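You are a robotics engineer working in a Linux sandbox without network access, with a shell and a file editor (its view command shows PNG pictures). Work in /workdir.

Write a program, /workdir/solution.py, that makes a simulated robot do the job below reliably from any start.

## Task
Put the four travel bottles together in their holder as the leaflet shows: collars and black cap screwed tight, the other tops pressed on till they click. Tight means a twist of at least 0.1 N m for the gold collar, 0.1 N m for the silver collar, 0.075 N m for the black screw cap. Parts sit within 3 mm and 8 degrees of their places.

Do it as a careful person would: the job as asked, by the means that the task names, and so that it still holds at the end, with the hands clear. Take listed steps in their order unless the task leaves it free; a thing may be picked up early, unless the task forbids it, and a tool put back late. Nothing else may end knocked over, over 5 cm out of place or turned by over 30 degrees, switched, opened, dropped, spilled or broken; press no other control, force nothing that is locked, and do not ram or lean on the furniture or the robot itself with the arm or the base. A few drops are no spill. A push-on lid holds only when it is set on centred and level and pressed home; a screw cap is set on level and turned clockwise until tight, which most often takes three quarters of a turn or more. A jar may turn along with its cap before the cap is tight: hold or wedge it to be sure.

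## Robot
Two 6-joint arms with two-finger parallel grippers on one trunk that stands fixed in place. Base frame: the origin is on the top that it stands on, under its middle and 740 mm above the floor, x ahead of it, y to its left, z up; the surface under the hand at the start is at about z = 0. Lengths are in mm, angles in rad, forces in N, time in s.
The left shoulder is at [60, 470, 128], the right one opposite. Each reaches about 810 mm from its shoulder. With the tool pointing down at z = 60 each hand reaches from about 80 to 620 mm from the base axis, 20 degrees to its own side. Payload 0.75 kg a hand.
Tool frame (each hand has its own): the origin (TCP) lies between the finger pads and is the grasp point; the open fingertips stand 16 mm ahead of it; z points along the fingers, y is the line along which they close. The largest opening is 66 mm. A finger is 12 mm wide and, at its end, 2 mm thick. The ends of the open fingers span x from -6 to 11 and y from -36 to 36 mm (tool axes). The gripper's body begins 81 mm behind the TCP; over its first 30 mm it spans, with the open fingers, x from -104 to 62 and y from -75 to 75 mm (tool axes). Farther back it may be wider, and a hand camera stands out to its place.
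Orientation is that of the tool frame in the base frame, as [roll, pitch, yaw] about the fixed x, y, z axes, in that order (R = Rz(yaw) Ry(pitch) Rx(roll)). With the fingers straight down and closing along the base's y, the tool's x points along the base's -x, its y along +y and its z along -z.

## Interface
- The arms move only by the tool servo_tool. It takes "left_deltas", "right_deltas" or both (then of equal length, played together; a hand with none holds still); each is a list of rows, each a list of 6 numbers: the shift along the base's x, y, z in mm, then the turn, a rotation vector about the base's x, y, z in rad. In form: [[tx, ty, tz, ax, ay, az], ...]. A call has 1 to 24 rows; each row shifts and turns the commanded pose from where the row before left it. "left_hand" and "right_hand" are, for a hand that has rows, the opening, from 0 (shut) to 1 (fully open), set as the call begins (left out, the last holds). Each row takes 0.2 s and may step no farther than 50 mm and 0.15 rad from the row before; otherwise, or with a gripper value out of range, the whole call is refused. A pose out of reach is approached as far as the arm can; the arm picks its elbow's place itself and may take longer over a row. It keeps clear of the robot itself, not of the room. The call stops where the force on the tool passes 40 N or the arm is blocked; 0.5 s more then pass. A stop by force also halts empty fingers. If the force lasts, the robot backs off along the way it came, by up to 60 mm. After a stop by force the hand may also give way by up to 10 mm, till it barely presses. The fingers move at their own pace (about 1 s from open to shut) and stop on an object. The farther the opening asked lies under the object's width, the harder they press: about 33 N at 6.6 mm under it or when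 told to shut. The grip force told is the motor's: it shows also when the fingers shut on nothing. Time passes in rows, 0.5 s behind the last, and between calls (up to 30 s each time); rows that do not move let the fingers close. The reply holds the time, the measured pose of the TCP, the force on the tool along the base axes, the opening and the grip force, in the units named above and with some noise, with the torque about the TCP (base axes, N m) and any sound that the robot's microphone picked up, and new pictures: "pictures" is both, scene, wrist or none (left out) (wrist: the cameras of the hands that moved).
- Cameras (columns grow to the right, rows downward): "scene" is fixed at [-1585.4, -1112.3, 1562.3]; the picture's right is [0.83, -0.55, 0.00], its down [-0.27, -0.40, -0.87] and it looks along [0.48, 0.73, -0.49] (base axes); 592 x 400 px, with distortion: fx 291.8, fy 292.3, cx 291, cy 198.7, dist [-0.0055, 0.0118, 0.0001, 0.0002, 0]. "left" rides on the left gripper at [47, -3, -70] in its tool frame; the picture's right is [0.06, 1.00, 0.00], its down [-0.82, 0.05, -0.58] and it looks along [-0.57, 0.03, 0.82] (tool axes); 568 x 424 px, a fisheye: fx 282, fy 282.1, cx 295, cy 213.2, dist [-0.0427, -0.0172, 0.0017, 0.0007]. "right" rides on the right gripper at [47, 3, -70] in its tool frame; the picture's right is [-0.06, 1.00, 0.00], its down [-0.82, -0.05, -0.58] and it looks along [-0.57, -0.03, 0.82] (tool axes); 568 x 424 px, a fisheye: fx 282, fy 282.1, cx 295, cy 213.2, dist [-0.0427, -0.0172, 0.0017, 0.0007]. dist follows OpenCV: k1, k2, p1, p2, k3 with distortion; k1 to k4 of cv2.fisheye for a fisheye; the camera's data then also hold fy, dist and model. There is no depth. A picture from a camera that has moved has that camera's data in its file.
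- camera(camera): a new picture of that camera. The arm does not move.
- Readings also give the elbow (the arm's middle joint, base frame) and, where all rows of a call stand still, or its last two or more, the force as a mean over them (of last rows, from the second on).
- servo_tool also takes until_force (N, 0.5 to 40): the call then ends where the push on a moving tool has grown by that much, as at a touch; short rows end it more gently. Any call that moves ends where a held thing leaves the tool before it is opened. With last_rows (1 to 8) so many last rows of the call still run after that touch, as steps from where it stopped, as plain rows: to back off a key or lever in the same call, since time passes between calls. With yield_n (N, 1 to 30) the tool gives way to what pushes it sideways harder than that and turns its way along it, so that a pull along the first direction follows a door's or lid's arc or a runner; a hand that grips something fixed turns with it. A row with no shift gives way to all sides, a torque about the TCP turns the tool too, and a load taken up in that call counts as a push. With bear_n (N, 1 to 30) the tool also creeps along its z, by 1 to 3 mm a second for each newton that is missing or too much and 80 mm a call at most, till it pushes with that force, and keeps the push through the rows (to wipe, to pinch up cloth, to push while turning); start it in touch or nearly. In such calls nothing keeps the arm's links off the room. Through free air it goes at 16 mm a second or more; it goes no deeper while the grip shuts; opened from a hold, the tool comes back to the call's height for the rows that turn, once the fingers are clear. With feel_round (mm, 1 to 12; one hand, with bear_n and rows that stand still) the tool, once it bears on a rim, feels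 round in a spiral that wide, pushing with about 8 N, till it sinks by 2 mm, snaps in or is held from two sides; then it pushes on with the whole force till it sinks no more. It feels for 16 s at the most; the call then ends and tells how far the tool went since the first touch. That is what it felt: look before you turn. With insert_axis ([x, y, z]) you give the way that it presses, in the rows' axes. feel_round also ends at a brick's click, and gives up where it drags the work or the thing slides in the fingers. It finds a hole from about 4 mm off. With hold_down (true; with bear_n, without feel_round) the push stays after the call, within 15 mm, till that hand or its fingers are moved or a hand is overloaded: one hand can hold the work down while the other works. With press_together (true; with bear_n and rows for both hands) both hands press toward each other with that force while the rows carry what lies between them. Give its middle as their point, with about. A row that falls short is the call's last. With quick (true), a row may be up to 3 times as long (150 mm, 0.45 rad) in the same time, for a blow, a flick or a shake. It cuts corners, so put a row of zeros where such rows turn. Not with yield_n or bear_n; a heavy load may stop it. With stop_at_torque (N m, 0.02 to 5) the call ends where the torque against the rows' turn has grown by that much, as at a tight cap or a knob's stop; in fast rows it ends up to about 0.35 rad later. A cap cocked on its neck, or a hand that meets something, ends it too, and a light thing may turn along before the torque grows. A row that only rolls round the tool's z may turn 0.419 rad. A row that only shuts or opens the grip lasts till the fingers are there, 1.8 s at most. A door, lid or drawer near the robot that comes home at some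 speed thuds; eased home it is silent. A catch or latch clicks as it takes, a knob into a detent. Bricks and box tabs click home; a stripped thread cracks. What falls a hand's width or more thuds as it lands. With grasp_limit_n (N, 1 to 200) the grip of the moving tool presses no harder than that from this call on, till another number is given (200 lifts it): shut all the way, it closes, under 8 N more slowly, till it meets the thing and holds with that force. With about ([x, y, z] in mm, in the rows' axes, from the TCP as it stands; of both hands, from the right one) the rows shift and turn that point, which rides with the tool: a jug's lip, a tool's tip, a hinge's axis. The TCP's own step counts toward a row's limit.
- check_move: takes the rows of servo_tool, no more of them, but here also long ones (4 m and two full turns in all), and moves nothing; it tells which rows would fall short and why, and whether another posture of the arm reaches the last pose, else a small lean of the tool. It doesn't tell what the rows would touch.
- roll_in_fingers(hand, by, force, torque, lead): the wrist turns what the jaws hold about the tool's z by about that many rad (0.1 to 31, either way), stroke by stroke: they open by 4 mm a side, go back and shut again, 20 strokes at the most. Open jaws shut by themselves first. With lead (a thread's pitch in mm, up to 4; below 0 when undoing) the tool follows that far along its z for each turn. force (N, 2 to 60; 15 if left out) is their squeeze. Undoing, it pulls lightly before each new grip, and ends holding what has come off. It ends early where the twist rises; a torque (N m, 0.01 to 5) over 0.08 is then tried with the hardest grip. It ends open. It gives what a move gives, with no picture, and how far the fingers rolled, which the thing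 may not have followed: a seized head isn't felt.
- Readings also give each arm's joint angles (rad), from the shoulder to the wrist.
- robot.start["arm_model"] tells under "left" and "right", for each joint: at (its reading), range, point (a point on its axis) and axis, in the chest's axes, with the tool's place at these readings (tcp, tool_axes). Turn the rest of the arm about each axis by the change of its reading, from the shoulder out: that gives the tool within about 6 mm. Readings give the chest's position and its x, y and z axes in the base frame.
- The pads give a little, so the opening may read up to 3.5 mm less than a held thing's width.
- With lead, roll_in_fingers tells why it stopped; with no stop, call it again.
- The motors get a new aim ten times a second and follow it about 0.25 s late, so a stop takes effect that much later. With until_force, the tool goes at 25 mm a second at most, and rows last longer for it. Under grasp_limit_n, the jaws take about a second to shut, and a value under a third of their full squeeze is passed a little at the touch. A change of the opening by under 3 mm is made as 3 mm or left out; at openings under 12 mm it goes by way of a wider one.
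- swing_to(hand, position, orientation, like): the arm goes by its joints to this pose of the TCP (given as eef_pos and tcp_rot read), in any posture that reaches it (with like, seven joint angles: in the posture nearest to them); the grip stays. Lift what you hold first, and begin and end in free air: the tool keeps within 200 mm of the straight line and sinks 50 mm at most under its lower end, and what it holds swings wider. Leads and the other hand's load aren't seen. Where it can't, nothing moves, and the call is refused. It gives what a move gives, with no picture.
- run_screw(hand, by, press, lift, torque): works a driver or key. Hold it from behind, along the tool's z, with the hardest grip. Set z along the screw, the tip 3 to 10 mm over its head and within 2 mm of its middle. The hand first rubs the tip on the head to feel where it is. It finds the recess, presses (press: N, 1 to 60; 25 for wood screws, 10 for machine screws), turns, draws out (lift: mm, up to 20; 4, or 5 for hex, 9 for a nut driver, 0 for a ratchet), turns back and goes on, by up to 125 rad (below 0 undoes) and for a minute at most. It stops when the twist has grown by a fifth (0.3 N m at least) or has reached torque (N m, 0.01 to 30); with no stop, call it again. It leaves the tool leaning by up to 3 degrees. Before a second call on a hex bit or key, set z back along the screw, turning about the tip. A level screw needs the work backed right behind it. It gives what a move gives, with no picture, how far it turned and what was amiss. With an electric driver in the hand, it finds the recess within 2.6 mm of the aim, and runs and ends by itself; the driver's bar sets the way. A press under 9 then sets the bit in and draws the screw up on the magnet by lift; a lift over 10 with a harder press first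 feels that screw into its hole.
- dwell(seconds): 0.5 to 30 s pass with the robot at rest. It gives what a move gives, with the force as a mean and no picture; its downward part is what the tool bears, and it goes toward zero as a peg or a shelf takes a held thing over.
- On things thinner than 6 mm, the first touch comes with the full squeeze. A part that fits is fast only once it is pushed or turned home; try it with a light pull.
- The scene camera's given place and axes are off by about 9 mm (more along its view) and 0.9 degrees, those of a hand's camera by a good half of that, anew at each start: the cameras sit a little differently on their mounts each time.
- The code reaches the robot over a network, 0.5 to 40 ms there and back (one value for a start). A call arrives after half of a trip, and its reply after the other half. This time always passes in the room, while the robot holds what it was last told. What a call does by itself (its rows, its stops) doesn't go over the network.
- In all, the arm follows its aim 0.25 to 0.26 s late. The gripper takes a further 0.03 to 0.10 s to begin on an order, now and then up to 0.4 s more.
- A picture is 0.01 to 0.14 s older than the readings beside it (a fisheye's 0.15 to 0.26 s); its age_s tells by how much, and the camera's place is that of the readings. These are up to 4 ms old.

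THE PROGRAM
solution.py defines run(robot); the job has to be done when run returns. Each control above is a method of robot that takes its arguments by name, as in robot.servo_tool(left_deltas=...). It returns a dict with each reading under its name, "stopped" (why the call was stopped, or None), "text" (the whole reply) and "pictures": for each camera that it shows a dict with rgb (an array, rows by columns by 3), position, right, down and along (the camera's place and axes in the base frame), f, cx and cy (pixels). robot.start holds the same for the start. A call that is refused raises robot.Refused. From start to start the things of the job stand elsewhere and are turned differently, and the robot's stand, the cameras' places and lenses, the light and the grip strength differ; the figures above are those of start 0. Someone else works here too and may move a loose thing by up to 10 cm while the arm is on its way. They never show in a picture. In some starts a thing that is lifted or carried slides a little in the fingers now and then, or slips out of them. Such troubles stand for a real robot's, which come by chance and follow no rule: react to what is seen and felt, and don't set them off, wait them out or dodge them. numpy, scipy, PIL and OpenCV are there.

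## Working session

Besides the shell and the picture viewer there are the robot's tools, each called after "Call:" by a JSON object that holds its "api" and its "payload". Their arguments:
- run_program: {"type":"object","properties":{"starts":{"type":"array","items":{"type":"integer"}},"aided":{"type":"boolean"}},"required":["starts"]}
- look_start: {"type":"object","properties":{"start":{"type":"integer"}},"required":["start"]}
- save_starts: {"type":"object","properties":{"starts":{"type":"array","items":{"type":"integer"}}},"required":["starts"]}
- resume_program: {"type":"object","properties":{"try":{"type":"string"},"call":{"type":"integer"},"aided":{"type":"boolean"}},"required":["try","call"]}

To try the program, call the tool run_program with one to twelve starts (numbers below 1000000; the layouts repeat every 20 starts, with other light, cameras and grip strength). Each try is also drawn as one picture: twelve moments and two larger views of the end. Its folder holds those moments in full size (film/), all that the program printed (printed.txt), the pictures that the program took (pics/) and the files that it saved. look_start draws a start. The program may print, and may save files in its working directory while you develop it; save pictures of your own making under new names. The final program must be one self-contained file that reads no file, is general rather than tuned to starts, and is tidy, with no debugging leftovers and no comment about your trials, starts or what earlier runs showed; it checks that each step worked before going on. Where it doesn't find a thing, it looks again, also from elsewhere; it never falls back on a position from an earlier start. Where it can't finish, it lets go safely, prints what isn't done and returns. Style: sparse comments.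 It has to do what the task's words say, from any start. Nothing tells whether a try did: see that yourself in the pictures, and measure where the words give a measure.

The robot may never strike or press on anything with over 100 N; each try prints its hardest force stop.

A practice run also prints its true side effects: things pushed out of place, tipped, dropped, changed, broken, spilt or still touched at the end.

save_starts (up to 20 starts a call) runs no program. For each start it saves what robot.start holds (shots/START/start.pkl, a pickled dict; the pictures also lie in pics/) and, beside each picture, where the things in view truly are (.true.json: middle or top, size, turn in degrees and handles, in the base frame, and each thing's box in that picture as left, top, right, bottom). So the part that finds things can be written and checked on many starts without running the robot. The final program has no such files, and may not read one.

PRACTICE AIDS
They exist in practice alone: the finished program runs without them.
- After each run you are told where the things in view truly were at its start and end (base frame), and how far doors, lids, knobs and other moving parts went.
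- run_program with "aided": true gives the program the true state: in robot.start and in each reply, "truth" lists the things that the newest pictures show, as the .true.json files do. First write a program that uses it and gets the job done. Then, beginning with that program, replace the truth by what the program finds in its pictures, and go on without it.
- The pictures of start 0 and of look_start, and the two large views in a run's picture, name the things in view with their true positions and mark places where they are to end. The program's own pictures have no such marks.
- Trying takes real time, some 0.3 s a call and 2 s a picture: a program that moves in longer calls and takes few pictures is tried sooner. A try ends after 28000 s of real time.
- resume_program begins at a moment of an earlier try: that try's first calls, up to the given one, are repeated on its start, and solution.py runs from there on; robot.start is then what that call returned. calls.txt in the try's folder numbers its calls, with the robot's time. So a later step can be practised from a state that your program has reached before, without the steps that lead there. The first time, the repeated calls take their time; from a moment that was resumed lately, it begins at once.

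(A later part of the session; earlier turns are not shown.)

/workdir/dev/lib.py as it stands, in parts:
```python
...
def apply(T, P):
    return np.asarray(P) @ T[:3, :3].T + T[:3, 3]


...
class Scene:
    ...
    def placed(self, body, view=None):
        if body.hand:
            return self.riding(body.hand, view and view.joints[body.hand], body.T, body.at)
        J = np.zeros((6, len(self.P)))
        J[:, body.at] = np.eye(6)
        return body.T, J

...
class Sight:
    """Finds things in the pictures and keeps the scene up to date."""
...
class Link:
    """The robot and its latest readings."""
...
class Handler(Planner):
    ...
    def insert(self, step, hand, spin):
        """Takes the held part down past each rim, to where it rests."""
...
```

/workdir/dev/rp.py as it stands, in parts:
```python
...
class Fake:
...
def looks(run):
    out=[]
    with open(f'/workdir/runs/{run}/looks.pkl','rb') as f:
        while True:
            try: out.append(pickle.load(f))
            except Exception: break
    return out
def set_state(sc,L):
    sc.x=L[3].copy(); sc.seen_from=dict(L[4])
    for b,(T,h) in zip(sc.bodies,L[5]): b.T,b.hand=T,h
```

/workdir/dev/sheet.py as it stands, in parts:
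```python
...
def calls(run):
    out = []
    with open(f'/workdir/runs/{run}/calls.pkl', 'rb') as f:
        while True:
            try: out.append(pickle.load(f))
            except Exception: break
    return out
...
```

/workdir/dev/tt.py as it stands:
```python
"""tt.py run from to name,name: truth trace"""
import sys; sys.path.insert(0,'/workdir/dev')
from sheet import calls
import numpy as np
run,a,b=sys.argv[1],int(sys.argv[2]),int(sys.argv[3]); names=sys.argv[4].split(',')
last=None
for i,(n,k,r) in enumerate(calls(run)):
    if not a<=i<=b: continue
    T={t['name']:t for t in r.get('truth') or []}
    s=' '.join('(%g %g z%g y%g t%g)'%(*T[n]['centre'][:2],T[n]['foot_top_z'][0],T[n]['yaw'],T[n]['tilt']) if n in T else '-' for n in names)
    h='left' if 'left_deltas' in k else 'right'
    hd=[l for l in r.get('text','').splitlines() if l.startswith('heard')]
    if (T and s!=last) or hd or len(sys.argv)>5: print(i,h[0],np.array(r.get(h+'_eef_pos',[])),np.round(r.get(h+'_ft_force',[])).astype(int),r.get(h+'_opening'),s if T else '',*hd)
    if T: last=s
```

```bash
cd /workdir && for f in runs/03[012]_*/out.txt runs/029_*/out.txt; do awk -v f=$f '/spray head take/ && !s {s=1; t=$0} s && /press|left|peck/ && n<2 {n++; o=o " | " substr($0,index($0,"]")+2,75)} END {split(t,a," "); print substr(f,6,13), a[6], a[7], o}' $f; done | cut -c1-200
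```

```text
031_start101/ left -15  | spray head take left -15 [63 -135 z0 tilt0] (65 -132 z0 yaw-83 tilt0) |   press False F[ 2 -2  4] M[-0.02  0.07 -0.04] op 12.9 28N
031_start106/ right 15  |   press False F[2 4 7] M[-0.13  0.05  0.1 ] op 13.3 33N |   left  [-0.2  0.2  5. ] (239 10 z104 yaw-173 tilt1) (240 10 z8 yaw-90 tilt
031_start107/ right -15  |   press False F[ 5 15  8] M[-0.14  0.13  0.02] op 13.1 24N |   left  [0.1 0.1 6.1] (290 60 z104 yaw132 tilt2) (290 60 z8 yaw90 tilt0)
031_start119/ right 15  |   press False F[ 7 19  6] M[-0.08 -0.01  0.06] op 13.2 33N |   left  [-0.  -0.1  5.5] (240 110 z104 yaw61 tilt0) (239 110 z8 yaw-180 til
031_start121/   
031_start127/ right -15  |   press False F[ 9 18  5] M[-0.14  0.01 -0.03] op 13.1 33N |   left  [ 0.  -0.2  6.4] (290 60 z104 yaw-123 tilt1) (290 60 z8 yaw90 tilt0
031_start90/o right -30  |   press False F[ 3 15  5] M[-0.01  0.08  0.06] op 13.3 33N |   left  [-0.1 -0.2  6.2] (240 160 z104 yaw4 tilt2) (240 160 z8 yaw0 tilt0)
031_start91/o right -30  |   press False F[2 9 3] M[-0.17 -0.04 -0.03] op 13.4 26N |   left  [ 0.1 -0.1  6.4] (290 110 z104 yaw-61 tilt0) (290 110 z8 yaw90 tilt
031_start92/o right 0  |   press True F[ 0 -2 14] M[ 0.08 -0.04 -0.12] op 13.2 23N |   left FAST [ 0.2 -0.   0.5] (240 10 z99 yaw115 tilt1) (240 10 z8 yaw89 til
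031_start93/o right -30  |   press False F[11 18  6] M[-0.2   0.04  0.01] op 13.2 33N |   left  [ 0.  -0.3  6.2] (290 110 z104 yaw-6 tilt1) (290 110 z8 yaw91 tilt0
031_start94/o   
031_start99/o right 15  |   press False F[ 4 15  5] M[-0.2  -0.04  0.01] op 13.0 30N |   left  [-0.1 -0.1  5.6] (240 110 z104 yaw61 tilt0) (240 110 z8 yaw180 tilt
032_start140/ right 0  |   press True F[ 3  6 23] M[ 0.02  0.09 -0.07] op 12.9 33N |   left FAST [-0.2  0.   0.3] (290 10 z99 yaw-45 tilt0) (290 10 z8 yaw179 ti
032_start141/ left -15  | spray head take left -15 [64 -132 z0 tilt0] (65 -132 z0 yaw-83 tilt0) |   press False F[ 4 -6 10] M[0.17 0.03 0.08] op 13.0 27N
032_start142/ right 15  |   press False F[-2 -7 -2] M[ 0.1  -0.06 -0.03] op 13.0 33N |   left  [-0.1 -0.1  5.6] (240 111 z104 yaw28 tilt1) (240 110 z8 yaw90 tilt0
032_start143/ left 15  | spray head take left 15 [432 -20 z-0 tilt0] (439 -22 z0 yaw18 tilt0) |   press False F[-4  2 10] M[0.16 0.16 0.06] op 13.1 28N
032_start144/ right 45  |   press False F[-1 -2  3] M[-0.12  0.07 -0.04] op 13.2 26N |   left  [ 0.  -0.   6.3] (291 160 z106 yaw-146 tilt1) (290 160 z8 yaw90 til
032_start145/ right -15  |    peck 7 (0, 0) z 9.2 F[ 4  9 11] M[0.22 0.08 0.03] op 13.1 30N (289 60 z1 |   press False F[6 9 7] M[-0.11  0.05  0.01] op 13.0 30N
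032_start146/ right 15  |   press False F[-1  0  8] M[-0.01 -0.02 -0.03] op 13.2 33N |   left  [0.  0.5 7. ] (244 15 z96 yaw176 tilt55) (240 10 z8 yaw0 tilt0)
032_start148/   
032_start149/   
032_start154/ right -15  |   press False F[ -4 -12  -5] M[ 0.06 -0.12  0.05] op 12.9 29N |   left  [0.  0.  6.2] (289 59 z104 yaw-75 tilt2) (290 59 z8 yaw0 tilt0)
032_start155/ right -15  |   press False F[ 6 18  7] M[-0.15  0.12  0.04] op 12.9 30N |   left  [-0.   0.1  6.2] (290 60 z104 yaw17 tilt1) (290 60 z8 yaw-180 tilt0
032_start157/ left -30  | spray head take left -30 [417 -102 z-0 tilt0] (425 -97 z0 yaw172 tilt0) |   press False F[-2  1 10] M[-0.06  0.07  0.12] op 12.9 33Nawk: fatal: cannot open file `runs/029_*/out.txt' for reading: No such file or directory
```

```bash
cd /workdir && cat dev/rp.py | head -60; cat dev/replay.py dev/sheet.py | head -70
```

```text
import sys, json, time, pickle; sys.path.insert(0,'/workdir/dev')
from lib import *
import lib
from sheet import calls, pics, zoom
np.set_printoptions(precision=2,suppress=True,linewidth=220)
class Fake:
    def __init__(s,start): s.start=start
def load(run, make=None):
    import os
    if os.path.exists(f'/workdir/runs/{run}/log.pkl'):
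        d=pickle.load(open(f'/workdir/runs/{run}/log.pkl','rb')); R=[d['start']]+[e['r'] for e in d['log']]; off=-1
    else: R=[c[2] for c in calls(run)]; off=0
    link=Link(Fake(R[0]))
    B=make() if make else [Body('holder',HOLDER),Body('rack',RACK),Body('leaflet',LEAFLET)]+[Body(n,s) for n,s in SHAPES.items()]
    sc=Scene(link,B); V=[]; truth={}
    for i,r in enumerate(R):
        if 'time_s' in r: link.reply=r
        for t in r.get('truth') or []: truth.setdefault(t['name'],t)
        for h,p in r.get('pictures',{}).items():
            if h!='scene': v=sc.view(h,p); v.idx=i+off; v.truth={t['name']:t for t in r.get('truth') or []}; V.append(v)
    return sc,V,{b.name:b for b in B},truth
def draw(sc,view,bodies,z=3,box=None,gamma=1,fits=(),pad=14):
    pts=[]
    for b in bodies:
        if b.T is None: continue
        T=sc.relative(view,b)[0]; pts.append(outline(view.lens,b.shape,T,[] if b.shape is JAWS else sc.others(view,b),b.hand==view.h)[0])
    pts=np.vstack(pts+[np.zeros((0,2))]); pts=np.array([567,423])-pts
    if box is None: box=(0,0,568,424)
    elif np.isscalar(box):
        c=(pts.min(0)+pts.max(0))/2 if len(pts) else np.array([284,212]); size=int(min(424,max(30,np.ptp(pts,axis=0).max()+2*pad))) if len(pts) else 424
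        x=int(np.clip(c[0]-size/2,0,568-size)); y=int(np.clip(c[1]-size/2,0,424-size)); z=box/size; box=(x,y,x+size,y+size)
    im=zoom(dict(rgb=view.rgb),box,z,gamma,grid=0)
    for p in (pts-box[:2]+.5)*z-.5: cv2.circle(im,tuple((p*16).astype(int)),16,(0,255,0),-1,cv2.LINE_AA,4)
    cv2.putText(im,f'{view.idx}{view.h[0]}',(2,12),0,.45,(0,255,255),1)
    return im
def tile(ims,path,cols):
    h,w=max(i.shape[0] for i in ims),max(i.shape[1] for i in ims)
    ims=[cv2.copyMakeBorder(i,0,h-i.shape[0],0,w-i.shape[1],0) for i in ims]
    while len(ims)%cols: ims.append(ims[0]*0)
    cv2.imwrite(path,np.vstack([np.hstack(ims[k:k+cols]) for k in range(0,len(ims),cols)]))
def anchor(sc,V,B,verbose=False,jaws=True):
    holder=B['holder']; found=[]
    for v in V:
        s=Search(sc,[v]); score,T,scale=s.fixture(holder,(.92,1,1.08))
        if score<.3: 
            if verbose: print(v.idx,'score %.2f'%score)
            continue
        C=s.cameras[0]; T=shifted(T,(C[:3,3]-T[:3,3]-26*UP)*(1-1/scale)); G=inv(C)@T
        f=Fit(v.lens,v.image(),HOLDER,G,spread(5,3),sc.others(v))
        if verbose: print(v.idx,'score %.2f'%score,T[:2,3],scale,'q %.2f n %d'%(f.quality,f.count))
        if f.quality>.6 and f.count>100: found.append((v,holder,f))
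    sc.put(holder,pose(p=[*np.median([(sc.camera(v)[0]@f.T)[:2,3] for v,b,f in found],0),0]),spread((50,50,0),(0,0,5)))
    if jaws:
      for h in HANDS:
        for v in [v for v in V if v.h==h and v.openings[h]>65][:3]:
            T,H=sc.relative(v,sc.jaws[h]); f=sc.fit(v,v.image(),sc.jaws[h])
            if verbose: print('jaws',h,'q %.2f'%f.quality,f.count,twist_to(T,f.T)*[1,1,1,57,57,57])
            if f.quality>.5: sc.absorb(v,sc.jaws[h],f)
    P=sc.P.copy()
    for v,b,f in found:
"""replay(run, libfile, stop): runs the job on the recorded replies; returns at call `stop`"""
import sys, pickle, importlib.util, numpy as np
np.set_printoptions(precision=2,suppress=True,linewidth=200)
class Done(BaseException): pass
class Tape:
    Refused = type('Refused', (Exception,), {})
    def __init__(s, run, stop):
        s.f = open(f'/workdir/runs/{run}/calls.pkl', 'rb'); s.start = pickle.load(s.f)[2]; s.n = 0; s.stop = stop; s.off = None
    def __getattr__(s, name):
        def call(**k):
            if s.n >= s.stop: raise Done
            try: n, kk, r = pickle.load(s.f)
            except EOFError: raise Done
            s.n += 1
            if s.off is None and (n != name or set(k) != set(kk) or any(np.shape(k[x]) != np.shape(kk[x]) or abs(np.array(k[x]) - kk[x]).max() > .05 for x in k if 'deltas' in x)):
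                s.off = s.n; print('diverged at', s.n)
            return r
        return call
def module(path):
    spec = importlib.util.spec_from_file_location('L', path); L = importlib.util.module_from_spec(spec); sys.modules['L'] = L; spec.loader.exec_module(L); return L
def replay(L, run, stop, hook=None):
    tape = Tape(run, stop); jobs = []; init = L.Job.__init__
    def keep(s, r): init(s, r); jobs.append(s)
    L.Job.__init__ = keep
    if hook: hook(tape)
    try: L.run(tape)
    except Done: pass
    L.Job.__init__ = init
    return jobs[0]
import pickle, sys, numpy as np, cv2
def shots(run):
    L = pickle.load(open(f'/workdir/runs/{run}/log.pkl','rb'))['log']
    out = []
    for i, e in enumerate(L):
        for c, p in e['r'].get('pictures', {}).items():
            out.append((i, e['tag'], c, p, e))
    return out
def sheet(items, path, cols=3, crop=None, zoom=1):
    ims = []
    for i, tag, c, p, e in items:
        im = np.ascontiguousarray(p['rgb'][::-1, ::-1, ::-1])
        if crop: im = im[crop[1]:crop[3], crop[0]:crop[2]]
        im = cv2.resize(im, None, fx=zoom, fy=zoom, interpolation=cv2.INTER_CUBIC)
        cv2.putText(im, f'{i} {tag} {c}', (4, 14), 0, .5, (0, 255, 255), 1)
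        ims.append(im)
    while len(ims) % cols: ims.append(np.zeros_like(ims[0]))
    cv2.imwrite(path, np.vstack([np.hstack(ims[k:k+cols]) for k in range(0, len(ims), cols)]))
def zoom(p, box, z, gamma=1., grid=20, flip=True):
    """crop in the 180-degree rotated picture; grid labels are rotated-picture pixels"""
    im = np.ascontiguousarray(p['rgb'][::-1, ::-1, ::-1] if flip else p['rgb'][..., ::-1])
    x0, y0, x1, y1 = box
    im = cv2.resize((255*(im[y0:y1, x0:x1]/255.)**gamma).astype('u1'), None, fx=z, fy=z, interpolation=cv2.INTER_CUBIC)
    if grid:
        for x in range(-(-x0//grid)*grid, x1, grid):
            for y in range(-(-y0//grid)*grid, y1, grid):
                cv2.circle(im, (int((x-x0+.5)*z), int((y-y0+.5)*z)), 1, (255, 0, 0), -1)
            cv2.putText(im, str(x), (int((x-x0)*z)-10, 10), 0, .35, (0, 0, 255), 1)
        for y in range(-(-y0//grid)*grid, y1, grid): cv2.putText(im, str(y), (0, int((y-y0)*z)+4), 0, .35, (0, 0, 255), 1)
    return im
def calls(run):
    out = []
    with open(f'/workdir/runs/{run}/calls.pkl', 'rb') as f:
        while True:
            try: out.append(pickle.load(f))
            except Exception: break
    return out
def pics(run):
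    out = []; last = None
    for i, (name, k, r) in enumerate(calls(run)):
        if 'time_s' in r: last = r
```

View /tmp/o.png

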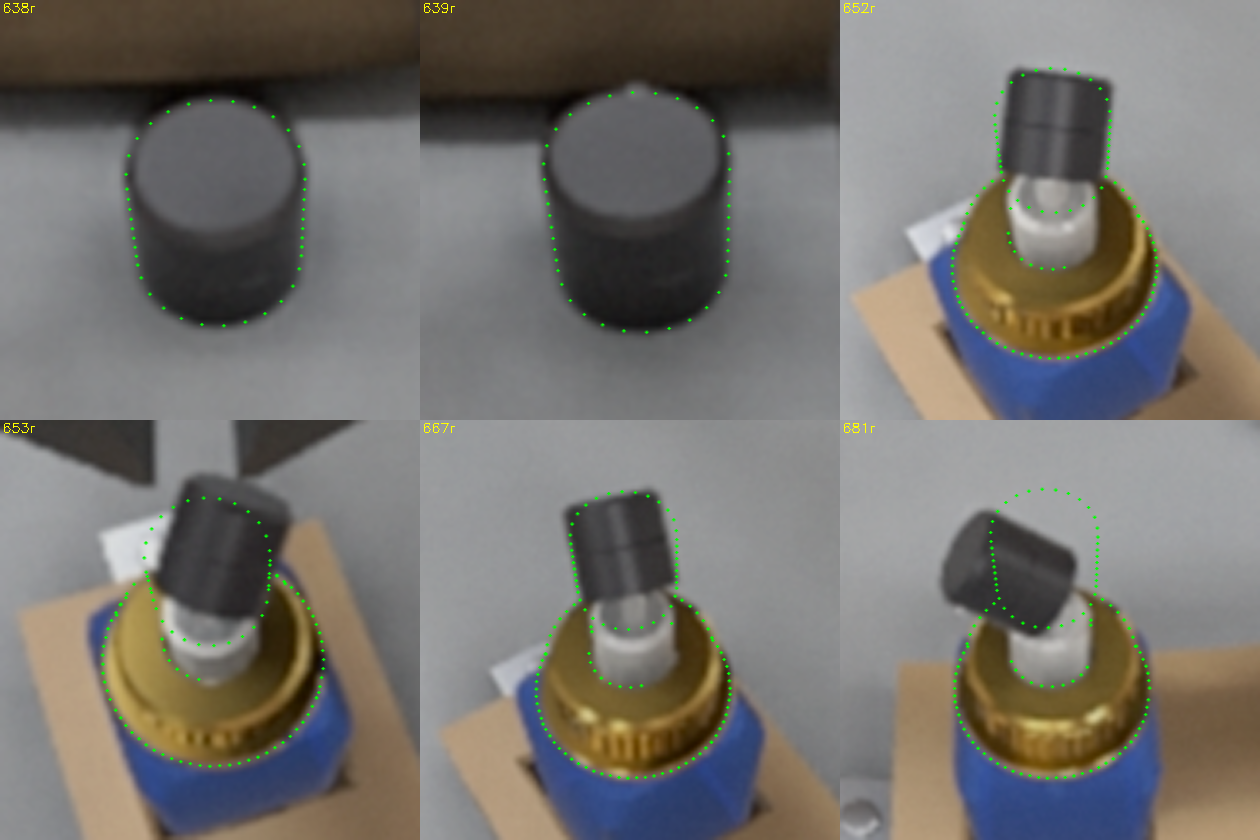

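```bash
cd /workdir && sed -n 60,100p dev/rp.py; cat > /tmp/hm.py <<'E'
import sys,re,glob; sys.path.insert(0,'/workdir/dev')
from rp import *
name,onto,top=sys.argv[2],sys.argv[3],float(sys.argv[4])
for d in sorted(glob.glob('/workdir/runs/'+sys.argv[1]+'_*')):
    run=d.split('/')[-1]; t=open(d+'/out.txt').read()
    if name+' take' not in t: continue
    t=t[t.index(name+' take'):]; m=re.search(r'\[(\d+) \d+s\]   press (\w+).*?\[(\d+) \d+s\]   left[^\n]*?(\(.*?\))',t,re.S)
    if not m: continue
    a=int(m.group(1)); C=calls(run); link=Link(Fake(C[0][2])); sg=Sight(link); sc=sg.scene
    L=[L for L in looks(run) if L[0]<=a and sg.scene.bodies and L[5][[b.name for b in sc.bodies].index(name)][1]][-1]
    set_state(sc,L); p,o=sg.parts[name],sg.parts[onto]; s=''
    for i in range(L[0],a+1):
        link.reply=C[i][2]; w=sc.placed(p)[0][:3,3]-apply(o.T,[0,0,top]); s+=' [%.1f %.1f %.1f]'%tuple(w)
    print(run,m.group(2),m.group(4),s)
E
python /tmp/hm.py '03[012]' 'spray head' 'spray pump' 85.3 2>&1 | cut -c1-220
```

```text
    for v,b,f in found:
        soft=np.linalg.inv(np.eye(6)+f.information@spread(1,1.5)); f.information,f.pull=soft@f.information,soft@f.pull; sc.absorb(v,b,f)
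    for k in range(2):
        found=[(v,holder,sc.fit(v,v.image(),holder,spread(1,.3))) for v in V]
        found=[x for x in found if x[2].quality>.6 and x[2].count>60]
        sc.P=P.copy()
        for v,b,f in found: sc.absorb(v,b,f)
    return found
from scipy.spatial import cKDTree
def shape_rates(make,p,free,eps=.01):
    base=make(p); E=base.edges; out=[]
    for k in free:
        q=np.array(p,float); q[k]+=eps; F=make(q).edges
        key=lambda X:np.c_[X[:,:3],3*abs(X[:,3:6])]
        j=cKDTree(key(F)).query(key(E))[1]; d=F[j,:3]-E[:,:3]; d-=F[j,3:6]*(d*F[j,3:6]).sum(1)[:,None]
        d[norm(d)>5*eps]=0; out.append(d/eps)
    return base,np.stack(out,-1)
def fit_rows(view,shape,f,others):
    uv,n,J,rows,inner=outline(view.lens,shape,f.T,others)
    assert len(rows)==len(f.rows)
    return J,rows,inner,n
def draw_fit(view,f,size=560,gamma=1,pad=10):
    uv=np.array([567,423])-f.uv; c=(uv.min(0)+uv.max(0))/2; s=int(min(424,max(30,np.ptp(uv,axis=0).max()+2*pad)))
    x=int(np.clip(c[0]-s/2,0,568-s)); y=int(np.clip(c[1]-s/2,0,424-s)); z=size/s
    im=zoom(dict(rgb=view.rgb),(x,y,x+s,y+s),z,gamma,grid=0)
    for p,g in zip((uv-(x,y)+.5)*z-.5,f.found): cv2.circle(im,tuple((p*16).astype(int)),18,(0,255,0) if g>.4 else (0,0,255),-1,cv2.LINE_AA,4)
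    cv2.putText(im,f'{view.idx}{view.h[0]} q{f.quality:.2f}',(2,12),0,.45,(0,255,255),1)
    return im
def load2(run):
    S=[]
    import os
    if os.path.exists(f'/workdir/runs/{run}/log.pkl'):
        d=pickle.load(open(f'/workdir/runs/{run}/log.pkl','rb')); R=[d['start']]+[e['r'] for e in d['log']]; off=-1
    else: R=[c[2] for c in calls(run)]; off=0
    link=Link(Fake(R[0])); sg=Sight(link); sc=sg.scene; V=[]; truth={}
    for i,r in enumerate(R):
        if 'time_s' in r: link.reply=r
        for t in r.get('truth') or []: truth.setdefault(t['name'],t)
        for h,p in r.get('pictures',{}).items():
            if h!='scene': v=sc.view(h,p); v.idx=i+off; v.truth={t['name']:t for t in r.get('truth') or []}; V.append(v)
    return sg,V,truth
Traceback (most recent call last):
  File "/tmp/hm.py", line 5, in <module>
    run=d.split('/')[-1]; t=open(d+'/out.txt').read()
                            ~~~~^^^^^^^^^^^^^^
FileNotFoundError: [Errno 2] No such file or directory: '/workdir/runs/030_start1/out.txt'
```

```bash
cd /workdir && ls -d runs/03[01]*/ | tr '\n' ' '; python /tmp/hm.py '03[12]' 'spray head' 'spray pump' 85.3 2>&1 | cut -c1-220
```

```text
runs/030_start1/ runs/031_start101/ runs/031_start106/ runs/031_start107/ runs/031_start119/ runs/031_start121/ runs/031_start127/ runs/031_start90/ runs/031_start91/ runs/031_start92/ runs/031_start93/ runs/031_start94/ runs/031_start99/ 031_start101 False (291 160 z104 yaw-159 tilt0)  [1.0 -1.4 3.3] [1.2 -0.8 3.0] [0.6 -0.1 3.2] [0.4 -1.0 -2.1] [1.0 -0.5 -2.1]
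031_start106 False (239 10 z104 yaw-173 tilt1)  [0.9 -0.6 4.2] [0.5 0.1 4.4] [0.2 1.3 0.2] [0.1 2.2 -1.1]
031_start107 False (290 60 z104 yaw132 tilt2)  [-1.1 -2.2 5.4] [-0.0 -1.5 7.4] [0.3 -0.5 7.1] [0.3 -0.5 7.1] [-0.9 -0.1 5.7] [0.7 0.4 -0.5] [1.5 0.1 -0.4]
031_start119 False (240 110 z104 yaw61 tilt0)  [-0.5 -0.4 3.7] [-0.4 -0.3 -1.6] [-0.3 0.0 -2.1]
031_start127 False (290 60 z104 yaw-123 tilt1)  [-0.8 -1.2 4.3] [-1.0 -1.5 4.9] [-0.6 -0.6 4.8] [-0.5 0.2 0.1] [-0.7 0.5 -0.4]
031_start90 False (240 160 z104 yaw4 tilt2)  [0.8 -2.3 4.1] [0.0 -0.2 4.6] [1.3 0.8 -1.0] [1.4 0.9 -0.9]
031_start91 False (290 110 z104 yaw-61 tilt0)  [-0.3 -0.8 5.4] [0.1 0.0 -1.2] [0.1 0.8 -0.9]
031_start92 True (240 10 z99 yaw115 tilt1)  [0.5 2.0 6.6] [0.4 1.6 4.7] [0.4 1.6 4.7] [0.1 0.8 5.6] [0.2 1.1 0.7] [0.5 1.9 0.7] [-0.5 0.1 -1.2] [-0.3 -0.3 -4.9]
031_start93 False (290 110 z104 yaw-6 tilt1)  [0.4 -0.7 2.6] [0.1 -0.6 -0.4] [1.2 0.1 -0.1]
031_start99 False (240 110 z104 yaw61 tilt0)  [0.3 -0.5 0.6] [0.1 1.0 5.5] [-0.2 -0.1 0.6] [-0.2 0.0 4.9] [0.3 1.0 -0.9] [0.4 2.0 -1.0]
032_start140 True (290 10 z99 yaw-45 tilt0)  [0.5 1.1 4.5] [0.3 0.7 4.5] [0.2 0.7 -0.3] [0.7 1.7 -0.3] [0.7 0.5 -1.8] [0.4 -0.0 -3.3] [0.3 -0.2 -7.6]
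032_start141 False (290 160 z103 yaw-173 tilt1)  [-0.3 0.6 4.7] [1.2 -0.2 -0.8] [1.2 -0.1 -1.1]
032_start142 False (240 111 z104 yaw28 tilt1)  [-0.5 -0.5 1.5] [0.5 0.2 7.3] [-1.0 0.5 2.4] [-0.2 0.3 2.4] [0.1 -0.8 -0.9] [0.1 -0.8 -1.6]
032_start143 False (290 160 z103 yaw31 tilt1)  [-1.7 0.1 1.0] [-0.2 1.1 1.1] [0.1 0.7 2.6] [0.5 -1.7 -1.8] [0.7 -2.0 -2.1]
032_start144 False (291 160 z106 yaw-146 tilt1)  [1.5 -0.1 7.6] [0.5 0.4 6.6] [-0.4 -0.7 3.7] [0.7 -0.1 1.7] [0.7 0.0 0.8]
032_start145 False (290 58 z103 yaw92 tilt8)  [0.2 -1.2 6.0] [-0.4 -0.7 5.8] [-0.0 0.1 1.9] [0.6 1.5 0.2]
032_start146 False (244 15 z96 yaw176 tilt55)  [0.2 -0.3 6.3] [0.4 0.4 5.9] [1.0 2.2 0.9] [1.5 3.6 1.3] [2.1 2.3 1.1]
032_start154 False (289 59 z104 yaw-75 tilt2)  [0.2 0.2 1.1] [0.4 0.6 3.9] [0.5 0.4 -1.1] [-0.0 -1.4 -1.7]
032_start155 False (290 60 z104 yaw17 tilt1)  [-0.3 0.6 3.3] [0.7 1.3 0.0] [0.9 2.1 0.0]
032_start157 False (240 160 z103 yaw21 tilt0)  [1.7 -0.6 4.6] [1.5 -0.7 4.6] [0.2 -1.4 4.2] [1.3 -0.5 3.5] [-0.6 -0.2 3.6] [0.1 -0.1 -0.7] [0.5 0.1 -0.8]
```

```bash
cd /workdir && sed -n '/red bulb take/,$p' runs/032_start157/out.txt | grep -v "unseen \['dropper" | cut -c1-200 | head -40; grep -n "INJECT\|thud" runs/032_start157/out.txt
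```

```text
[861 1920s] red bulb take left -60 [348 8 z9 tilt90] (354 13 z-3 yaw-66 tilt88)
[862 1922s]     unseen ['silver collar', 'pipette'] ['(240 95 z67 yaw68 tilt0)', '(240 95 z18 yaw-21 tilt0)']
[863 1924s]     unseen ['silver collar', 'pipette'] ['(240 95 z67 yaw68 tilt0)', '(240 95 z18 yaw-21 tilt0)']
[871 1936s] TROUBLE Trouble('missed') F[ 0  0 -5] M[-0.18  0.   -0.04] op 35.7 0N
[872 1937s] red bulb take left -60 [348 8 z9 tilt90] (355 12 z-3 yaw-68 tilt88)
   MOVED 881 red bulb [355.0, 10.0, 9.0] [353.0, 15.0, 9.0] -68.0 124.0 88
[882 1952s] TROUBLE Trouble('missed') F[ 1  0 -6] M[-0.15 -0.12  0.  ] op 35.7 0N
[883 1954s] red bulb take left -52 [349 9 z9 tilt90] (353 15 z-3 yaw124 tilt88)
[884 1956s]     unseen ['silver collar', 'pipette'] ['(240 95 z67 yaw68 tilt0)', '(240 95 z18 yaw-21 tilt0)']
[895 1971s] TROUBLE Trouble('missed') F[ 1 -1 -6] M[-0.19 -0.08  0.  ] op 35.7 0N
[896 1972s] red bulb take left -90 [347 11 z9 tilt90] (353 15 z-3 yaw124 tilt88)
[905 1988s] TROUBLE Trouble('missed') F[ 1 -1 -5] M[-0.15 -0.02 -0.08] op 35.7 0N
[906 1990s] red bulb take right 90 [346 11 z8 tilt90] (353 14 z-3 yaw122 tilt88)
[916 2013s] TROUBLE Trouble('missed') F[-1 -1 -6] M[ 0.13 -0.02 -0.12] op 35.7 0N
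[917 2014s] red bulb take right -90 [348 11 z8 tilt90] (353 14 z-3 yaw122 tilt88)
[925 2033s] TROUBLE Trouble('missed') F[ 0  1 -6] M[ 0.11 -0.14 -0.01] op 35.7 0N
[926 2034s] red bulb take left 90 [347 10 z8 tilt90] (353 14 z-3 yaw121 tilt88)
[935 2057s] TROUBLE Trouble('missed') F[ 0 -3 -5] M[-0.09 -0.12  0.07] op 35.7 0N
[936 2059s] red bulb take left 90 [347 10 z8 tilt90] (353 14 z-3 yaw121 tilt88)
[951 2087s]     unseen ['red bulb'] ['(382 7 z-3 yaw-2 tilt88)']
[951 2087s] TROUBLE Lost('not where it was') F[ 1 -1 -5] M[-0.11 -0.01 -0.1 ] op 65.4 0N
[953 2092s]   found red bulb 0.86 [375 2 z9 tilt90] (382 7 z-3 yaw-2 tilt88)
[953 2092s]   end? [0.08 1.  ]
[954 2096s]   end: [0.07 1.  ]
[954 2096s] red bulb take left -60 [375 2 z9 tilt90] (382 7 z-3 yaw-2 tilt88)
[960 2107s] TROUBLE Trouble('missed') F[-2  0 -5] M[-0.12 -0.05  0.  ] op 35.7 0N
[961 2109s] FAILED red bulb
Traceback (most recent call last):
  File "solution.py", line 2259, in co
    try: return _co(d, st)
                ~~~^^^^^^^
  File "solution.py", line 2213, in g
    r = f(s, *a, **k)
  File "solution.py", line 2114, in carry_out
    self.fetch(step)
    ~~~~~~~~~~^^^^^^
  File "solution.py", line 1998, in fetch
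    return self.take(STEP_OF[other.name], *grasp).rise(lift, free=False)
           ~~~~~~~~~^^^^^^^^^^^^^^^^^^^^^^^^^^^^^
  File "solution.py", line 2213, in g
3:[33 98s] INJECT drop spray bottle 0.00 [377. 243. 118.]
9:[81 219s] INJECT drop dropper bottle 0.13 [193. 211. 147.]
15:[126 330s] INJECT drop roller bottle 0.00 [322. 189. 117.]
21:[179 454s] INJECT drop dabber bottle 0.31 [244. 228. 186.]
22:   TEXT 180 heard: thud
30:[244 609s] INJECT drop pipette 0.75 [277.  27. 190.]
32:   TEXT 245 heard: thud
37:[278 713s] INJECT drop gold collar 0.51 [309. -97. 293.]
38:   TEXT 279 heard: thud
52:   TEXT 335 heard: thud
78:[475 1368s] INJECT deaf glass stopper
80:[490 1393s] INJECT deaf glass stopper
148:[861 1920s] INJECT deaf red bulb
209:[961 2109s] INJECT go on
```

```bash
cd /workdir && sed -n '/black screw cap take/,$p' runs/032_start148/out.txt | grep -v "unseen \['dropper\|unseen \['roller b\|^  File\|^    [a-z~^]" | cut -c1-200 | head -70; grep -n "INJECT\|thud" runs/032_start148/out.txt
```

```text
3:[32 96s] INJECT drop spray bottle 0.00 [198. 190. 117.]
9:[79 216s] INJECT drop dropper bottle 0.87 [278.  16. 214.]
10:   TEXT 80 heard: thud
16:[126 343s] INJECT drop roller bottle 0.36 [239.   3. 210.]
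17:   TEXT 127 heard: thud
25:[193 515s] INJECT drop dabber bottle 0.97 [ 286. -117.  131.]
54:[346 834s] INJECT drop gold collar 0.69 [318.  59. 157.]
88:[402 1004s] INJECT go on
158:[532 1180s] INJECT go on
212:[608 1353s] INJECT go on
```

```bash
cd /workdir && python dev/tt.py 032_start157 858 896 'red bulb' all; grep -E "^(86[2-9]|870|871) " runs/032_start157/ctl.txt; sed -n '128,150p' runs/032_start157/out.txt | cut -c1-200;  sed -n '48,58p' runs/032_start157/out.txt | cut -c1-200
```

```text
858 l [248.7 155.3 127.2] [ 3  0 18] 6.5 (354 13 z-3 y-66 t88) heard: snap
859 l [248.8 155.7 127.1] [-4  6 -2] 6.1 (354 13 z-3 y-66 t88)
860 l [248.8 155.1 160.7] [ 0  0 -5] 6.1 (354 13 z-3 y-66 t88)
861 l [372.6  22.1  40.5] [-9  8  0] 65.7 (354 13 z-3 y-66 t88)
862 l [359.9  14.2  37.6] [-12  13   0] 35.7 (354 13 z-3 y-66 t88)
863 l [359.7  14.7  29.1] [ 8 -9  0] 35.7 (354 13 z-3 y-66 t88)
864 l [358.9  16.4   7.5] [ 1 -2  3] 35.7 (354 13 z-3 y-66 t88)
865 l [358.2  15.8   7.1] [ 10 -10  -1] 35.7 (354 13 z-3 y-66 t88)
866 l [358.2  15.9   7. ] [ 13 -13   0] 35.3 (354 13 z-3 y-66 t88)
867 l [356.2  17.9   7.6] [-3  2 -1] 35.7 (354 13 z-3 y-66 t88)
868 l [357.   16.2   7.5] [ 2 -3  2] 35.7 (354 13 z-3 y-66 t88)
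869 l [357.4  15.9   7.2] [ 5 -6  2] 13.7 (355 12 z-3 y-68 t88)
870 l [357.5  15.8   7.2] [ 2 -2  1] 35.7 (355 12 z-3 y-68 t88)
871 l [358.9  15.2  40.9] [ 0  0 -5] 35.7 (355 12 z-3 y-68 t88)
872 l [359.5  15.1  41.1] [ 1  0 -5] 43.7 (355 12 z-3 y-68 t88)
873 l [354.3  17.5  38.1] [ 10 -12  -3] 35.7 (355 12 z-3 y-68 t88)
874 l [354.   17.4  31.2] [-8  9  1] 35.7 (355 12 z-3 y-68 t88)
875 l [354.8  16.8  11.7] [ 1 -1  3] 35.7 (355 12 z-3 y-68 t88)
876 l [354.5  16.7  10.8] [10 -9 -1] 35.7 (355 12 z-3 y-68 t88)
877 l [354.4  16.8  10.7] [ 10 -11  -2] 35.7 (355 12 z-3 y-68 t88)
878 l [354.   16.4  11.1] [ 2 -3  1] 35.7 (355 12 z-3 y-68 t88)
879 l [353.3  17.   11.3] [ 3 -4  1] 35.7 (355 12 z-3 y-68 t88)
880 l [353.3  17.   11.3] [-2  1  1] 13.7 (355 10 z-4 y-68 t88)
881 l [353.3  17.   11.3] [-1  1  1] 35.7 (353 15 z-3 y124 t88)
882 l [353.7  16.9  46.6] [ 1  0 -6] 35.7 (353 15 z-3 y124 t88)
883 l [354.1  17.4  46.7] [ 1 -1 -5] 43.7 (353 15 z-3 y124 t88)
884 l [360.   15.7  36.6] [-14  14   0] 35.7 (353 15 z-3 y124 t88)
885 l [357.5  19.3  20.6] [ 15 -15  -3] 35.7 (353 15 z-3 y124 t88)
886 l [357.   19.2   7.6] [ 0 -1  3] 35.7 (353 15 z-3 y124 t88)
887 l [356.7  19.8   5.1] [-8  9  4] 35.7 (353 15 z-3 y124 t88)
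888 l [356.5  20.2   6.8] [ 2 -2 -1] 35.7 (353 15 z-3 y124 t88)
889 l [357.   18.9   5.4] [ 11 -11  -2] 35.7 (353 15 z-3 y124 t88)
890 l [356.6  19.3   5.3] [ 14 -15  -3] 35.7 (353 15 z-3 y124 t88)
891 l [356.6  19.3   5.3] [ 15 -14  -1] 35.7 (353 15 z-3 y124 t88)
892 l [356.3  19.7   5.3] [ 14 -15  -1] 35.7 (353 15 z-3 y124 t88)
893 l [356.   20.    5.3] [ 6 -8  0] 13.7 (353 15 z-3 y124 t88)
894 l [355.6  20.6   5.3] [-1  0 -2] 35.7 (353 15 z-3 y124 t88)
895 l [356.3  19.6  41.1] [ 1 -1 -6] 35.7 (353 15 z-3 y124 t88)
896 l [356.3  19.5  41.3] [ 1 -2 -6] 43.7 (353 15 z-3 y124 t88)
862 l 7 1 mv [   5  133 -213   58  239 -275] err [  0  10 -21  -5   7   3] mm [ 2.3 -1.3  0.2] lead [ 6  2 12  6 -5 -7] play [ 5.8 10.3  6.5  1.6  1.8  4.8]
863 l 3 1 mv [  0  -6  52   5 -44 -13] err [  0   5 -22  -5  11   0] mm [ 2.5 -1.4  2.9] lead [  0 -14  25   5 -10  -5] play [ 5.8 10.3  6.6  1.6  1.8  4.8]
864 l 4 1 mv [  0  14  49   7 -53 -21] err [ -1   5 -13  -7   6   4] mm [ 2.5 -0.1  0.6] lead [ 1  6 19  7 -7 -8] play [ 5.8 10.3  6.7  1.6  1.9  4.8]
865 l 2 1 mv [ 0 -5 14 10 -6 -6] err [ 0  5 -8 -3  1 -4] mm [ 1.2 -0.6 -0.6] lead [  0 -14  14   4  -3  -1] play [ 5.8 10.3  6.7  1.6  1.9  4.8]
866 l 2 1 mv [ 0 -5  8  3 -1  4] err [ 0  3 -7 -3 -1 -3] mm [ 1.5 -0.9  0.2] lead [  0 -13  13   4   1   8] play [ 5.8 10.3  6.7  1.6  1.9  4.8]
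867 l 2 1 mv [ 0 -3  7  3  1  3] err [ 0  1 -3 -3 10  8] mm [-0.5  1.2  0.6] lead [  0 -11  10   4  -6  -2] play [ 5.8 10.3  6.7  1.6  1.8  4.7]
868 l 2 1 mv [  0  -1   3   3 -10  -8] err [ 0  0 -1  2  1 -4] mm [-0.2 -0.4  0.6] lead [ 0  0  8  0 -3 -1] play [ 5.8 10.3  6.7  1.6  1.8  4.7]
871 l 5 1 mv [  0 -42 -56  -3  85  48] err [  0  17 -13  -2   4  -5] mm [ 0.9 -0.3 -5.5] lead [  0 -24   6   1  -2   8] play [ 5.8 10.4  6.6  1.5  1.8  4.7]
[794 1816s] black screw cap take left 0 [234 34 z73 tilt0] (240 37 z73 yaw61 tilt0)
[796 1827s]     unseen ['roller ball'] ['(240 37 z74 yaw-30 tilt0)']
[797 1828s]     unseen ['roller ball'] ['(240 37 z74 yaw-30 tilt0)']
[827 1859s]   stroke True 54 10.0rad med 0.16 max 0.29 [0.25 0.28 0.29 0.3  0.28] F[-3 10  0] M[-0.24 -0.09 -0.13] op 20.9 33N
[830 1863s]     unseen ['roller ball'] ['(240 37 z74 yaw-28 tilt0)']
[830 1863s]   left FAST [-0.1 -0.   0.2] (240 37 z72 yaw-156 tilt0) (240 37 z8 yaw-90 tilt0)
[830 1863s] spray head take left -30 [417 -102 z-0 tilt0] (425 -97 z0 yaw172 tilt0)
[842 1892s]     unseen ['spray pump'] ['(240 159 z20 yaw-156 tilt0)']
[843 1894s]     unseen ['spray pump'] ['(240 159 z20 yaw-156 tilt0)']
[849 1900s]   press False F[-2  1 10] M[-0.06  0.07  0.12] op 12.9 33N
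[852 1904s]     unseen ['spray pump'] ['(240 160 z20 yaw-157 tilt0)']
[852 1904s]   left  [0.  0.1 6.3] (240 160 z103 yaw21 tilt0) (240 160 z8 yaw-91 tilt0)
[852 1904s] spray head click [236 156 z105 tilt0] (240 160 z103 yaw21 tilt0)
[853 1907s]     unseen ['spray pump'] ['(240 160 z20 yaw-157 tilt0)']
[854 1908s]     unseen ['spray pump'] ['(240 160 z20 yaw-157 tilt0)']
   TEXT 858 heard: snap
[858 1913s]   press True F[ 3  0 18] M[ 0.05  0.03 -0.05] op 6.5 1N
[860 1916s]     unseen ['spray pump'] ['(240 159 z20 yaw-158 tilt0)']
[860 1916s]   left FAST [-0.1 -0.1 -0. ] (240 160 z99 yaw22 tilt2) (240 160 z8 yaw-91 tilt0)
[860 1916s]   end? [0.88 0.48]
[861 1920s] INJECT deaf red bulb
[861 1920s]   end: [0.88 0.48]
[861 1920s] red bulb take left -60 [348 8 z9 tilt90] (354 13 z-3 yaw-66 tilt88)
[328 836s]     in hand off [1.5 0.1 3.3] 1deg [236 93 z82 tilt1] (241 96 z75 yaw149 tilt4)
[334 846s] TROUBLE Trouble('will not go in') F[ 1  0 -6] M[ 0.16 -0.07 -0.08] op 6.8 33N
   MOVED 335 red bulb [361.0, 1.0, 9.0] [356.0, 11.0, 9.0] -54.0 -63.0 88
   STOP 335 servo_tool stopped in row 6 (right hand): the held thing left the tool; the commanded pose is now the measured one
   TEXT 335 heard: thud
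[335 851s] TROUBLE Blocked('stopped on the way') F[-1 -1  0] M[ 0.1  -0.14 -0.03] op 0.0 26N
[361 924s]   STALE red bulb [356.  -3.   9.] (354 13 z-3 yaw-66 tilt88)
[395 1163s]   NOT found pipette 0.54 False (378 2 z-8 yaw-56 tilt85)
[395 1163s] restock ['pipette (378 2 z-8 yaw-56 tilt85)'] None 0.54 (378 2 z-8 yaw-56 tilt85)
[397 1203s]   found pipette 0.83 [371 -2 z7 tilt90] (378 2 z-8 yaw-56 tilt85)
[397 1203s] pipette take left ('tube', 110) [371 -2 z7 tilt90] (378 2 z-8 yaw-56 tilt85)
```

```bash
cd /workdir && sed -n '100,212p' runs/032_start148/out.txt | grep -v "^  File\|^    [a-z~^][a-z~^]*[ .~(:^]" | cut -c1-180 | head -80
```

```text
[465 1090s]   stroke False 29 5.8rad med 0.12 max 0.17 [0.11 0.15 0.16 0.1  0.12] F[-4 10  4] M[-0.21 -0.04  0.12] op 22.6 33N
[468 1094s]   left  [-0.  -0.1  1.6] (290 -5 z69 yaw85 tilt0) (290 -5 z8 yaw178 tilt0)
[468 1094s] silver collar take left 0 [291 -5 z69 tilt0] (290 -5 z69 yaw85 tilt0)
[500 1135s]   stroke True 52 10.1rad med 0.12 max 0.23 [0.12 0.07 0.23 0.32 0.33] F[ 1 -2  2] M[ 0.04 -0.05 -0.14] op 23.0 32N
[503 1139s]   left FAST [-0.4 -0.  -0.7] (290 -5 z67 yaw-148 tilt0) (290 -5 z8 yaw179 tilt0)
[503 1139s]   end? [0.5  0.87]
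   TEXT 506 right hand out of reach, approached as far as the arm can: row 14 (row 14: the arm would meet the robot's body; short by 5.0 mm and 0.035 rad)
[506 1149s] TROUBLE Blocked('stopped on the way') F[ 2 -1  5] M[-0.03  0.16  0.02] op 65.8 0N
[508 1151s]   end? [0.5  0.87]
   TEXT 509 right hand out of reach, approached as far as the arm can: row 2 (row 2: the arm would meet the robot's body; short by 4.0 mm and 0.017 rad)
[509 1152s] TROUBLE Blocked('stopped on the way') F[2 0 4] M[0.01 0.15 0.04] op 65.8 0N
[511 1155s]   end? [0.5  0.87]
   TEXT 512 right hand out of reach, approached as far as the arm can: row 3 (row 3: the arm would meet the robot's body; short by 13.0 mm and 0.087 rad)
[512 1156s] TROUBLE Blocked('stopped on the way') F[3 2 3] M[ 0.    0.11 -0.18] op 65.8 0N
[514 1159s]   end? [0.5  0.87]
   TEXT 515 right hand out of reach, approached as far as the arm can: row 1 (row 1: the arm would meet the robot's body; short by 4.0 mm and 0.017 rad)
[515 1159s] TROUBLE Blocked('stopped on the way') F[ 3 -1  6] M[-0.05  0.19  0.07] op 65.6 0N
[517 1162s]   end? [0.5  0.87]
   TEXT 518 right hand out of reach, approached as far as the arm can: row 3 (row 3: the arm would meet the robot's body; short by 13.0 mm and 0.035 rad)
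[518 1163s] TROUBLE Blocked('stopped on the way') F[0 2 3] M[-0.12  0.03  0.15] op 65.8 0N
[520 1166s]   end? [0.5  0.87]
   TEXT 521 right hand out of reach, approached as far as the arm can: row 2 (row 2: the arm would meet the robot's body; short by 13.0 mm and 0.035 rad)
[521 1167s] TROUBLE Blocked('stopped on the way') F[ 2 -1  4] M[-0.04  0.15  0.08] op 65.8 0N
[523 1170s]   end? [0.5  0.87]
   TEXT 524 right hand out of reach, approached as far as the arm can: row 2 (row 2: the arm would meet the robot's body; short by 6.0 mm and 0.035 rad)
[524 1170s] TROUBLE Blocked('stopped on the way') F[-1  2  4] M[-0.01  0.11 -0.19] op 65.8 0N
[526 1173s]   end? [0.5  0.87]
   TEXT 527 right hand out of reach, approached as far as the arm can: row 2 (row 2: the arm would meet the robot's body; short by 4.0 mm and 0.017 rad)
[527 1174s] TROUBLE Blocked('stopped on the way') F[0 2 4] M[-0.11  0.05  0.2 ] op 65.8 0N
[529 1177s]   end? [0.5  0.87]
   TEXT 530 right hand out of reach, approached as far as the arm can: row 2 (row 2: the arm would meet the robot's body; short by 25.0 mm and 0.07 rad)
[530 1178s] TROUBLE Blocked('stopped on the way') F[2 0 4] M[-0.01  0.16  0.06] op 65.8 0N
[532 1180s] FAILED black screw cap
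Traceback (most recent call last):
<run_path>.Blocked: stopped on the way
[532 1180s] INJECT go on
[533 1184s]   end? [-0.83 -0.56]
[535 1189s]   end: [-0.83 -0.56]
[535 1189s] red bulb take left 60 [320 166 z9 tilt90] (317 166 z-1 yaw34 tilt88)
[537 1197s]     unseen ['dropper bottle', 'silver collar', 'pipette'] ['(290 -5 z8 yaw179 tilt0)', '(290 -5 z67 yaw-148 tilt0)', '(290 -5 z18 yaw-83 tilt0)']
[538 1198s]     unseen ['dropper bottle', 'silver collar', 'pipette'] ['(290 -5 z8 yaw179 tilt0)', '(290 -5 z67 yaw-148 tilt0)', '(290 -5 z18 yaw-83 tilt0)']
   MOVED 541 red bulb [317.0, 167.0, 9.0] [313.0, 172.0, 9.0] 102.0 121.0 88
[542 1205s] TROUBLE Trouble('missed') F[ 0  0 -6] M[-0.14 -0.04 -0.04] op 36.5 0N
[543 1207s] red bulb take left -90 [320 166 z9 tilt90] (313 172 z-5 yaw121 tilt88)
[545 1215s]     unseen ['dropper bottle', 'silver collar', 'pipette'] ['(290 -5 z8 yaw179 tilt0)', '(290 -5 z67 yaw-148 tilt0)', '(290 -5 z18 yaw-83 tilt0)']
[546 1216s]     unseen ['dropper bottle', 'silver collar', 'pipette'] ['(290 -5 z8 yaw179 tilt0)', '(290 -5 z67 yaw-148 tilt0)', '(290 -5 z18 yaw-83 tilt0)']
[551 1225s] TROUBLE Trouble('missed') F[ 1  0 -5] M[-0.07 -0.14 -0.13] op 35.5 0N
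[552 1226s] red bulb take left -60 [316 172 z9 tilt90] (313 173 z-5 yaw120 tilt88)
[553 1230s]     unseen ['dropper bottle', 'silver collar', 'pipette'] ['(290 -5 z8 yaw179 tilt0)', '(290 -5 z67 yaw-148 tilt0)', '(290 -5 z18 yaw-83 tilt0)']
[554 1231s]     unseen ['dropper bottle', 'silver collar', 'pipette'] ['(290 -5 z8 yaw179 tilt0)', '(290 -5 z67 yaw-148 tilt0)', '(290 -5 z18 yaw-83 tilt0)']
[558 1238s] TROUBLE Trouble('missed') F[ 0  0 -7] M[-0.13 -0.07 -0.01] op 35.7 0N
[559 1241s] red bulb take left 52 [316 172 z9 tilt90] (313 172 z-5 yaw121 tilt88)
[561 1248s]     unseen ['dropper bottle', 'silver collar', 'pipette'] ['(290 -5 z8 yaw179 tilt0)', '(290 -5 z67 yaw-148 tilt0)', '(290 -5 z18 yaw-83 tilt0)']
[562 1250s]     unseen ['dropper bottle', 'silver collar', 'pipette'] ['(290 -5 z8 yaw179 tilt0)', '(290 -5 z67 yaw-148 tilt0)', '(290 -5 z18 yaw-83 tilt0)']
[566 1257s] TROUBLE Trouble('missed') F[ 0  0 -7] M[-0.15 -0.04 -0.04] op 35.5 0N
[567 1258s] red bulb take left 90 [316 173 z8 tilt90] (314 172 z-5 yaw122 tilt88)
[576 1274s] TROUBLE Trouble('missed') F[ 0  0 -5] M[-0.13 -0.04 -0.1 ] op 35.5 0N
[577 1276s] red bulb take left 75 [316 173 z8 tilt90] (313 171 z-5 yaw122 tilt88)
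[578 1281s]     unseen ['silver collar', 'pipette'] ['(290 -5 z67 yaw-148 tilt0)', '(290 -5 z18 yaw-83 tilt0)']
[579 1282s]     unseen ['dropper bottle', 'silver collar', 'pipette'] ['(290 -5 z8 yaw179 tilt0)', '(290 -5 z67 yaw-148 tilt0)', '(290 -5 z18 yaw-83 tilt0)']
[583 1290s] TROUBLE Trouble('missed') F[ 0  0 -6] M[-0.13 -0.14  0.03] op 35.7 0N
[584 1292s] red bulb take left -110 [316 172 z8 tilt90] (313 172 z-5 yaw121 tilt88)
[586 1303s]     unseen ['dropper bottle', 'silver collar', 'pipette'] ['(290 -5 z8 yaw179 tilt0)', '(290 -5 z67 yaw-148 tilt0)', '(290 -5 z18 yaw-83 tilt0)']
[587 1305s]     unseen ['dropper bottle', 'silver collar', 'pipette'] ['(290 -5 z8 yaw179 tilt0)', '(290 -5 z67 yaw-148 tilt0)', '(290 -5 z18 yaw-83 tilt0)']
[591 1312s] TROUBLE Trouble('missed') F[ 0 -1 -6] M[-0.14 -0.1  -0.03] op 35.5 0N
[592 1314s] red bulb take left 110 [316 172 z8 tilt90] (313 173 z-5 yaw119 tilt88)
[599 1334s] TROUBLE Trouble('missed') F[ 0  0 -5] M[-0.12 -0.08 -0.01] op 35.5 0N
[600 1336s] red bulb take left 90 [315 173 z8 tilt90] (313 173 z-5 yaw119 tilt88)
[601 1341s]     unseen ['dropper bottle', 'silver collar', 'pipette'] ['(290 -5 z8 yaw179 tilt0)', '(290 -5 z67 yaw-148 tilt0)', '(290 -5 z18 yaw-83 tilt0)']
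[602 1342s]     unseen ['dropper bottle', 'silver collar', 'pipette'] ['(290 -5 z8 yaw179 tilt0)', '(290 -5 z67 yaw-148 tilt0)', '(290 -5 z18 yaw-83 tilt0)']
[607 1351s] TROUBLE Trouble('missed') F[ 0  0 -6] M[-0.07 -0.16  0.03] op 35.8 0N
[608 1353s] FAILED red bulb
Traceback (most recent call last):
<run_path>.Trouble: missed
[608 1353s] INJECT go on
```

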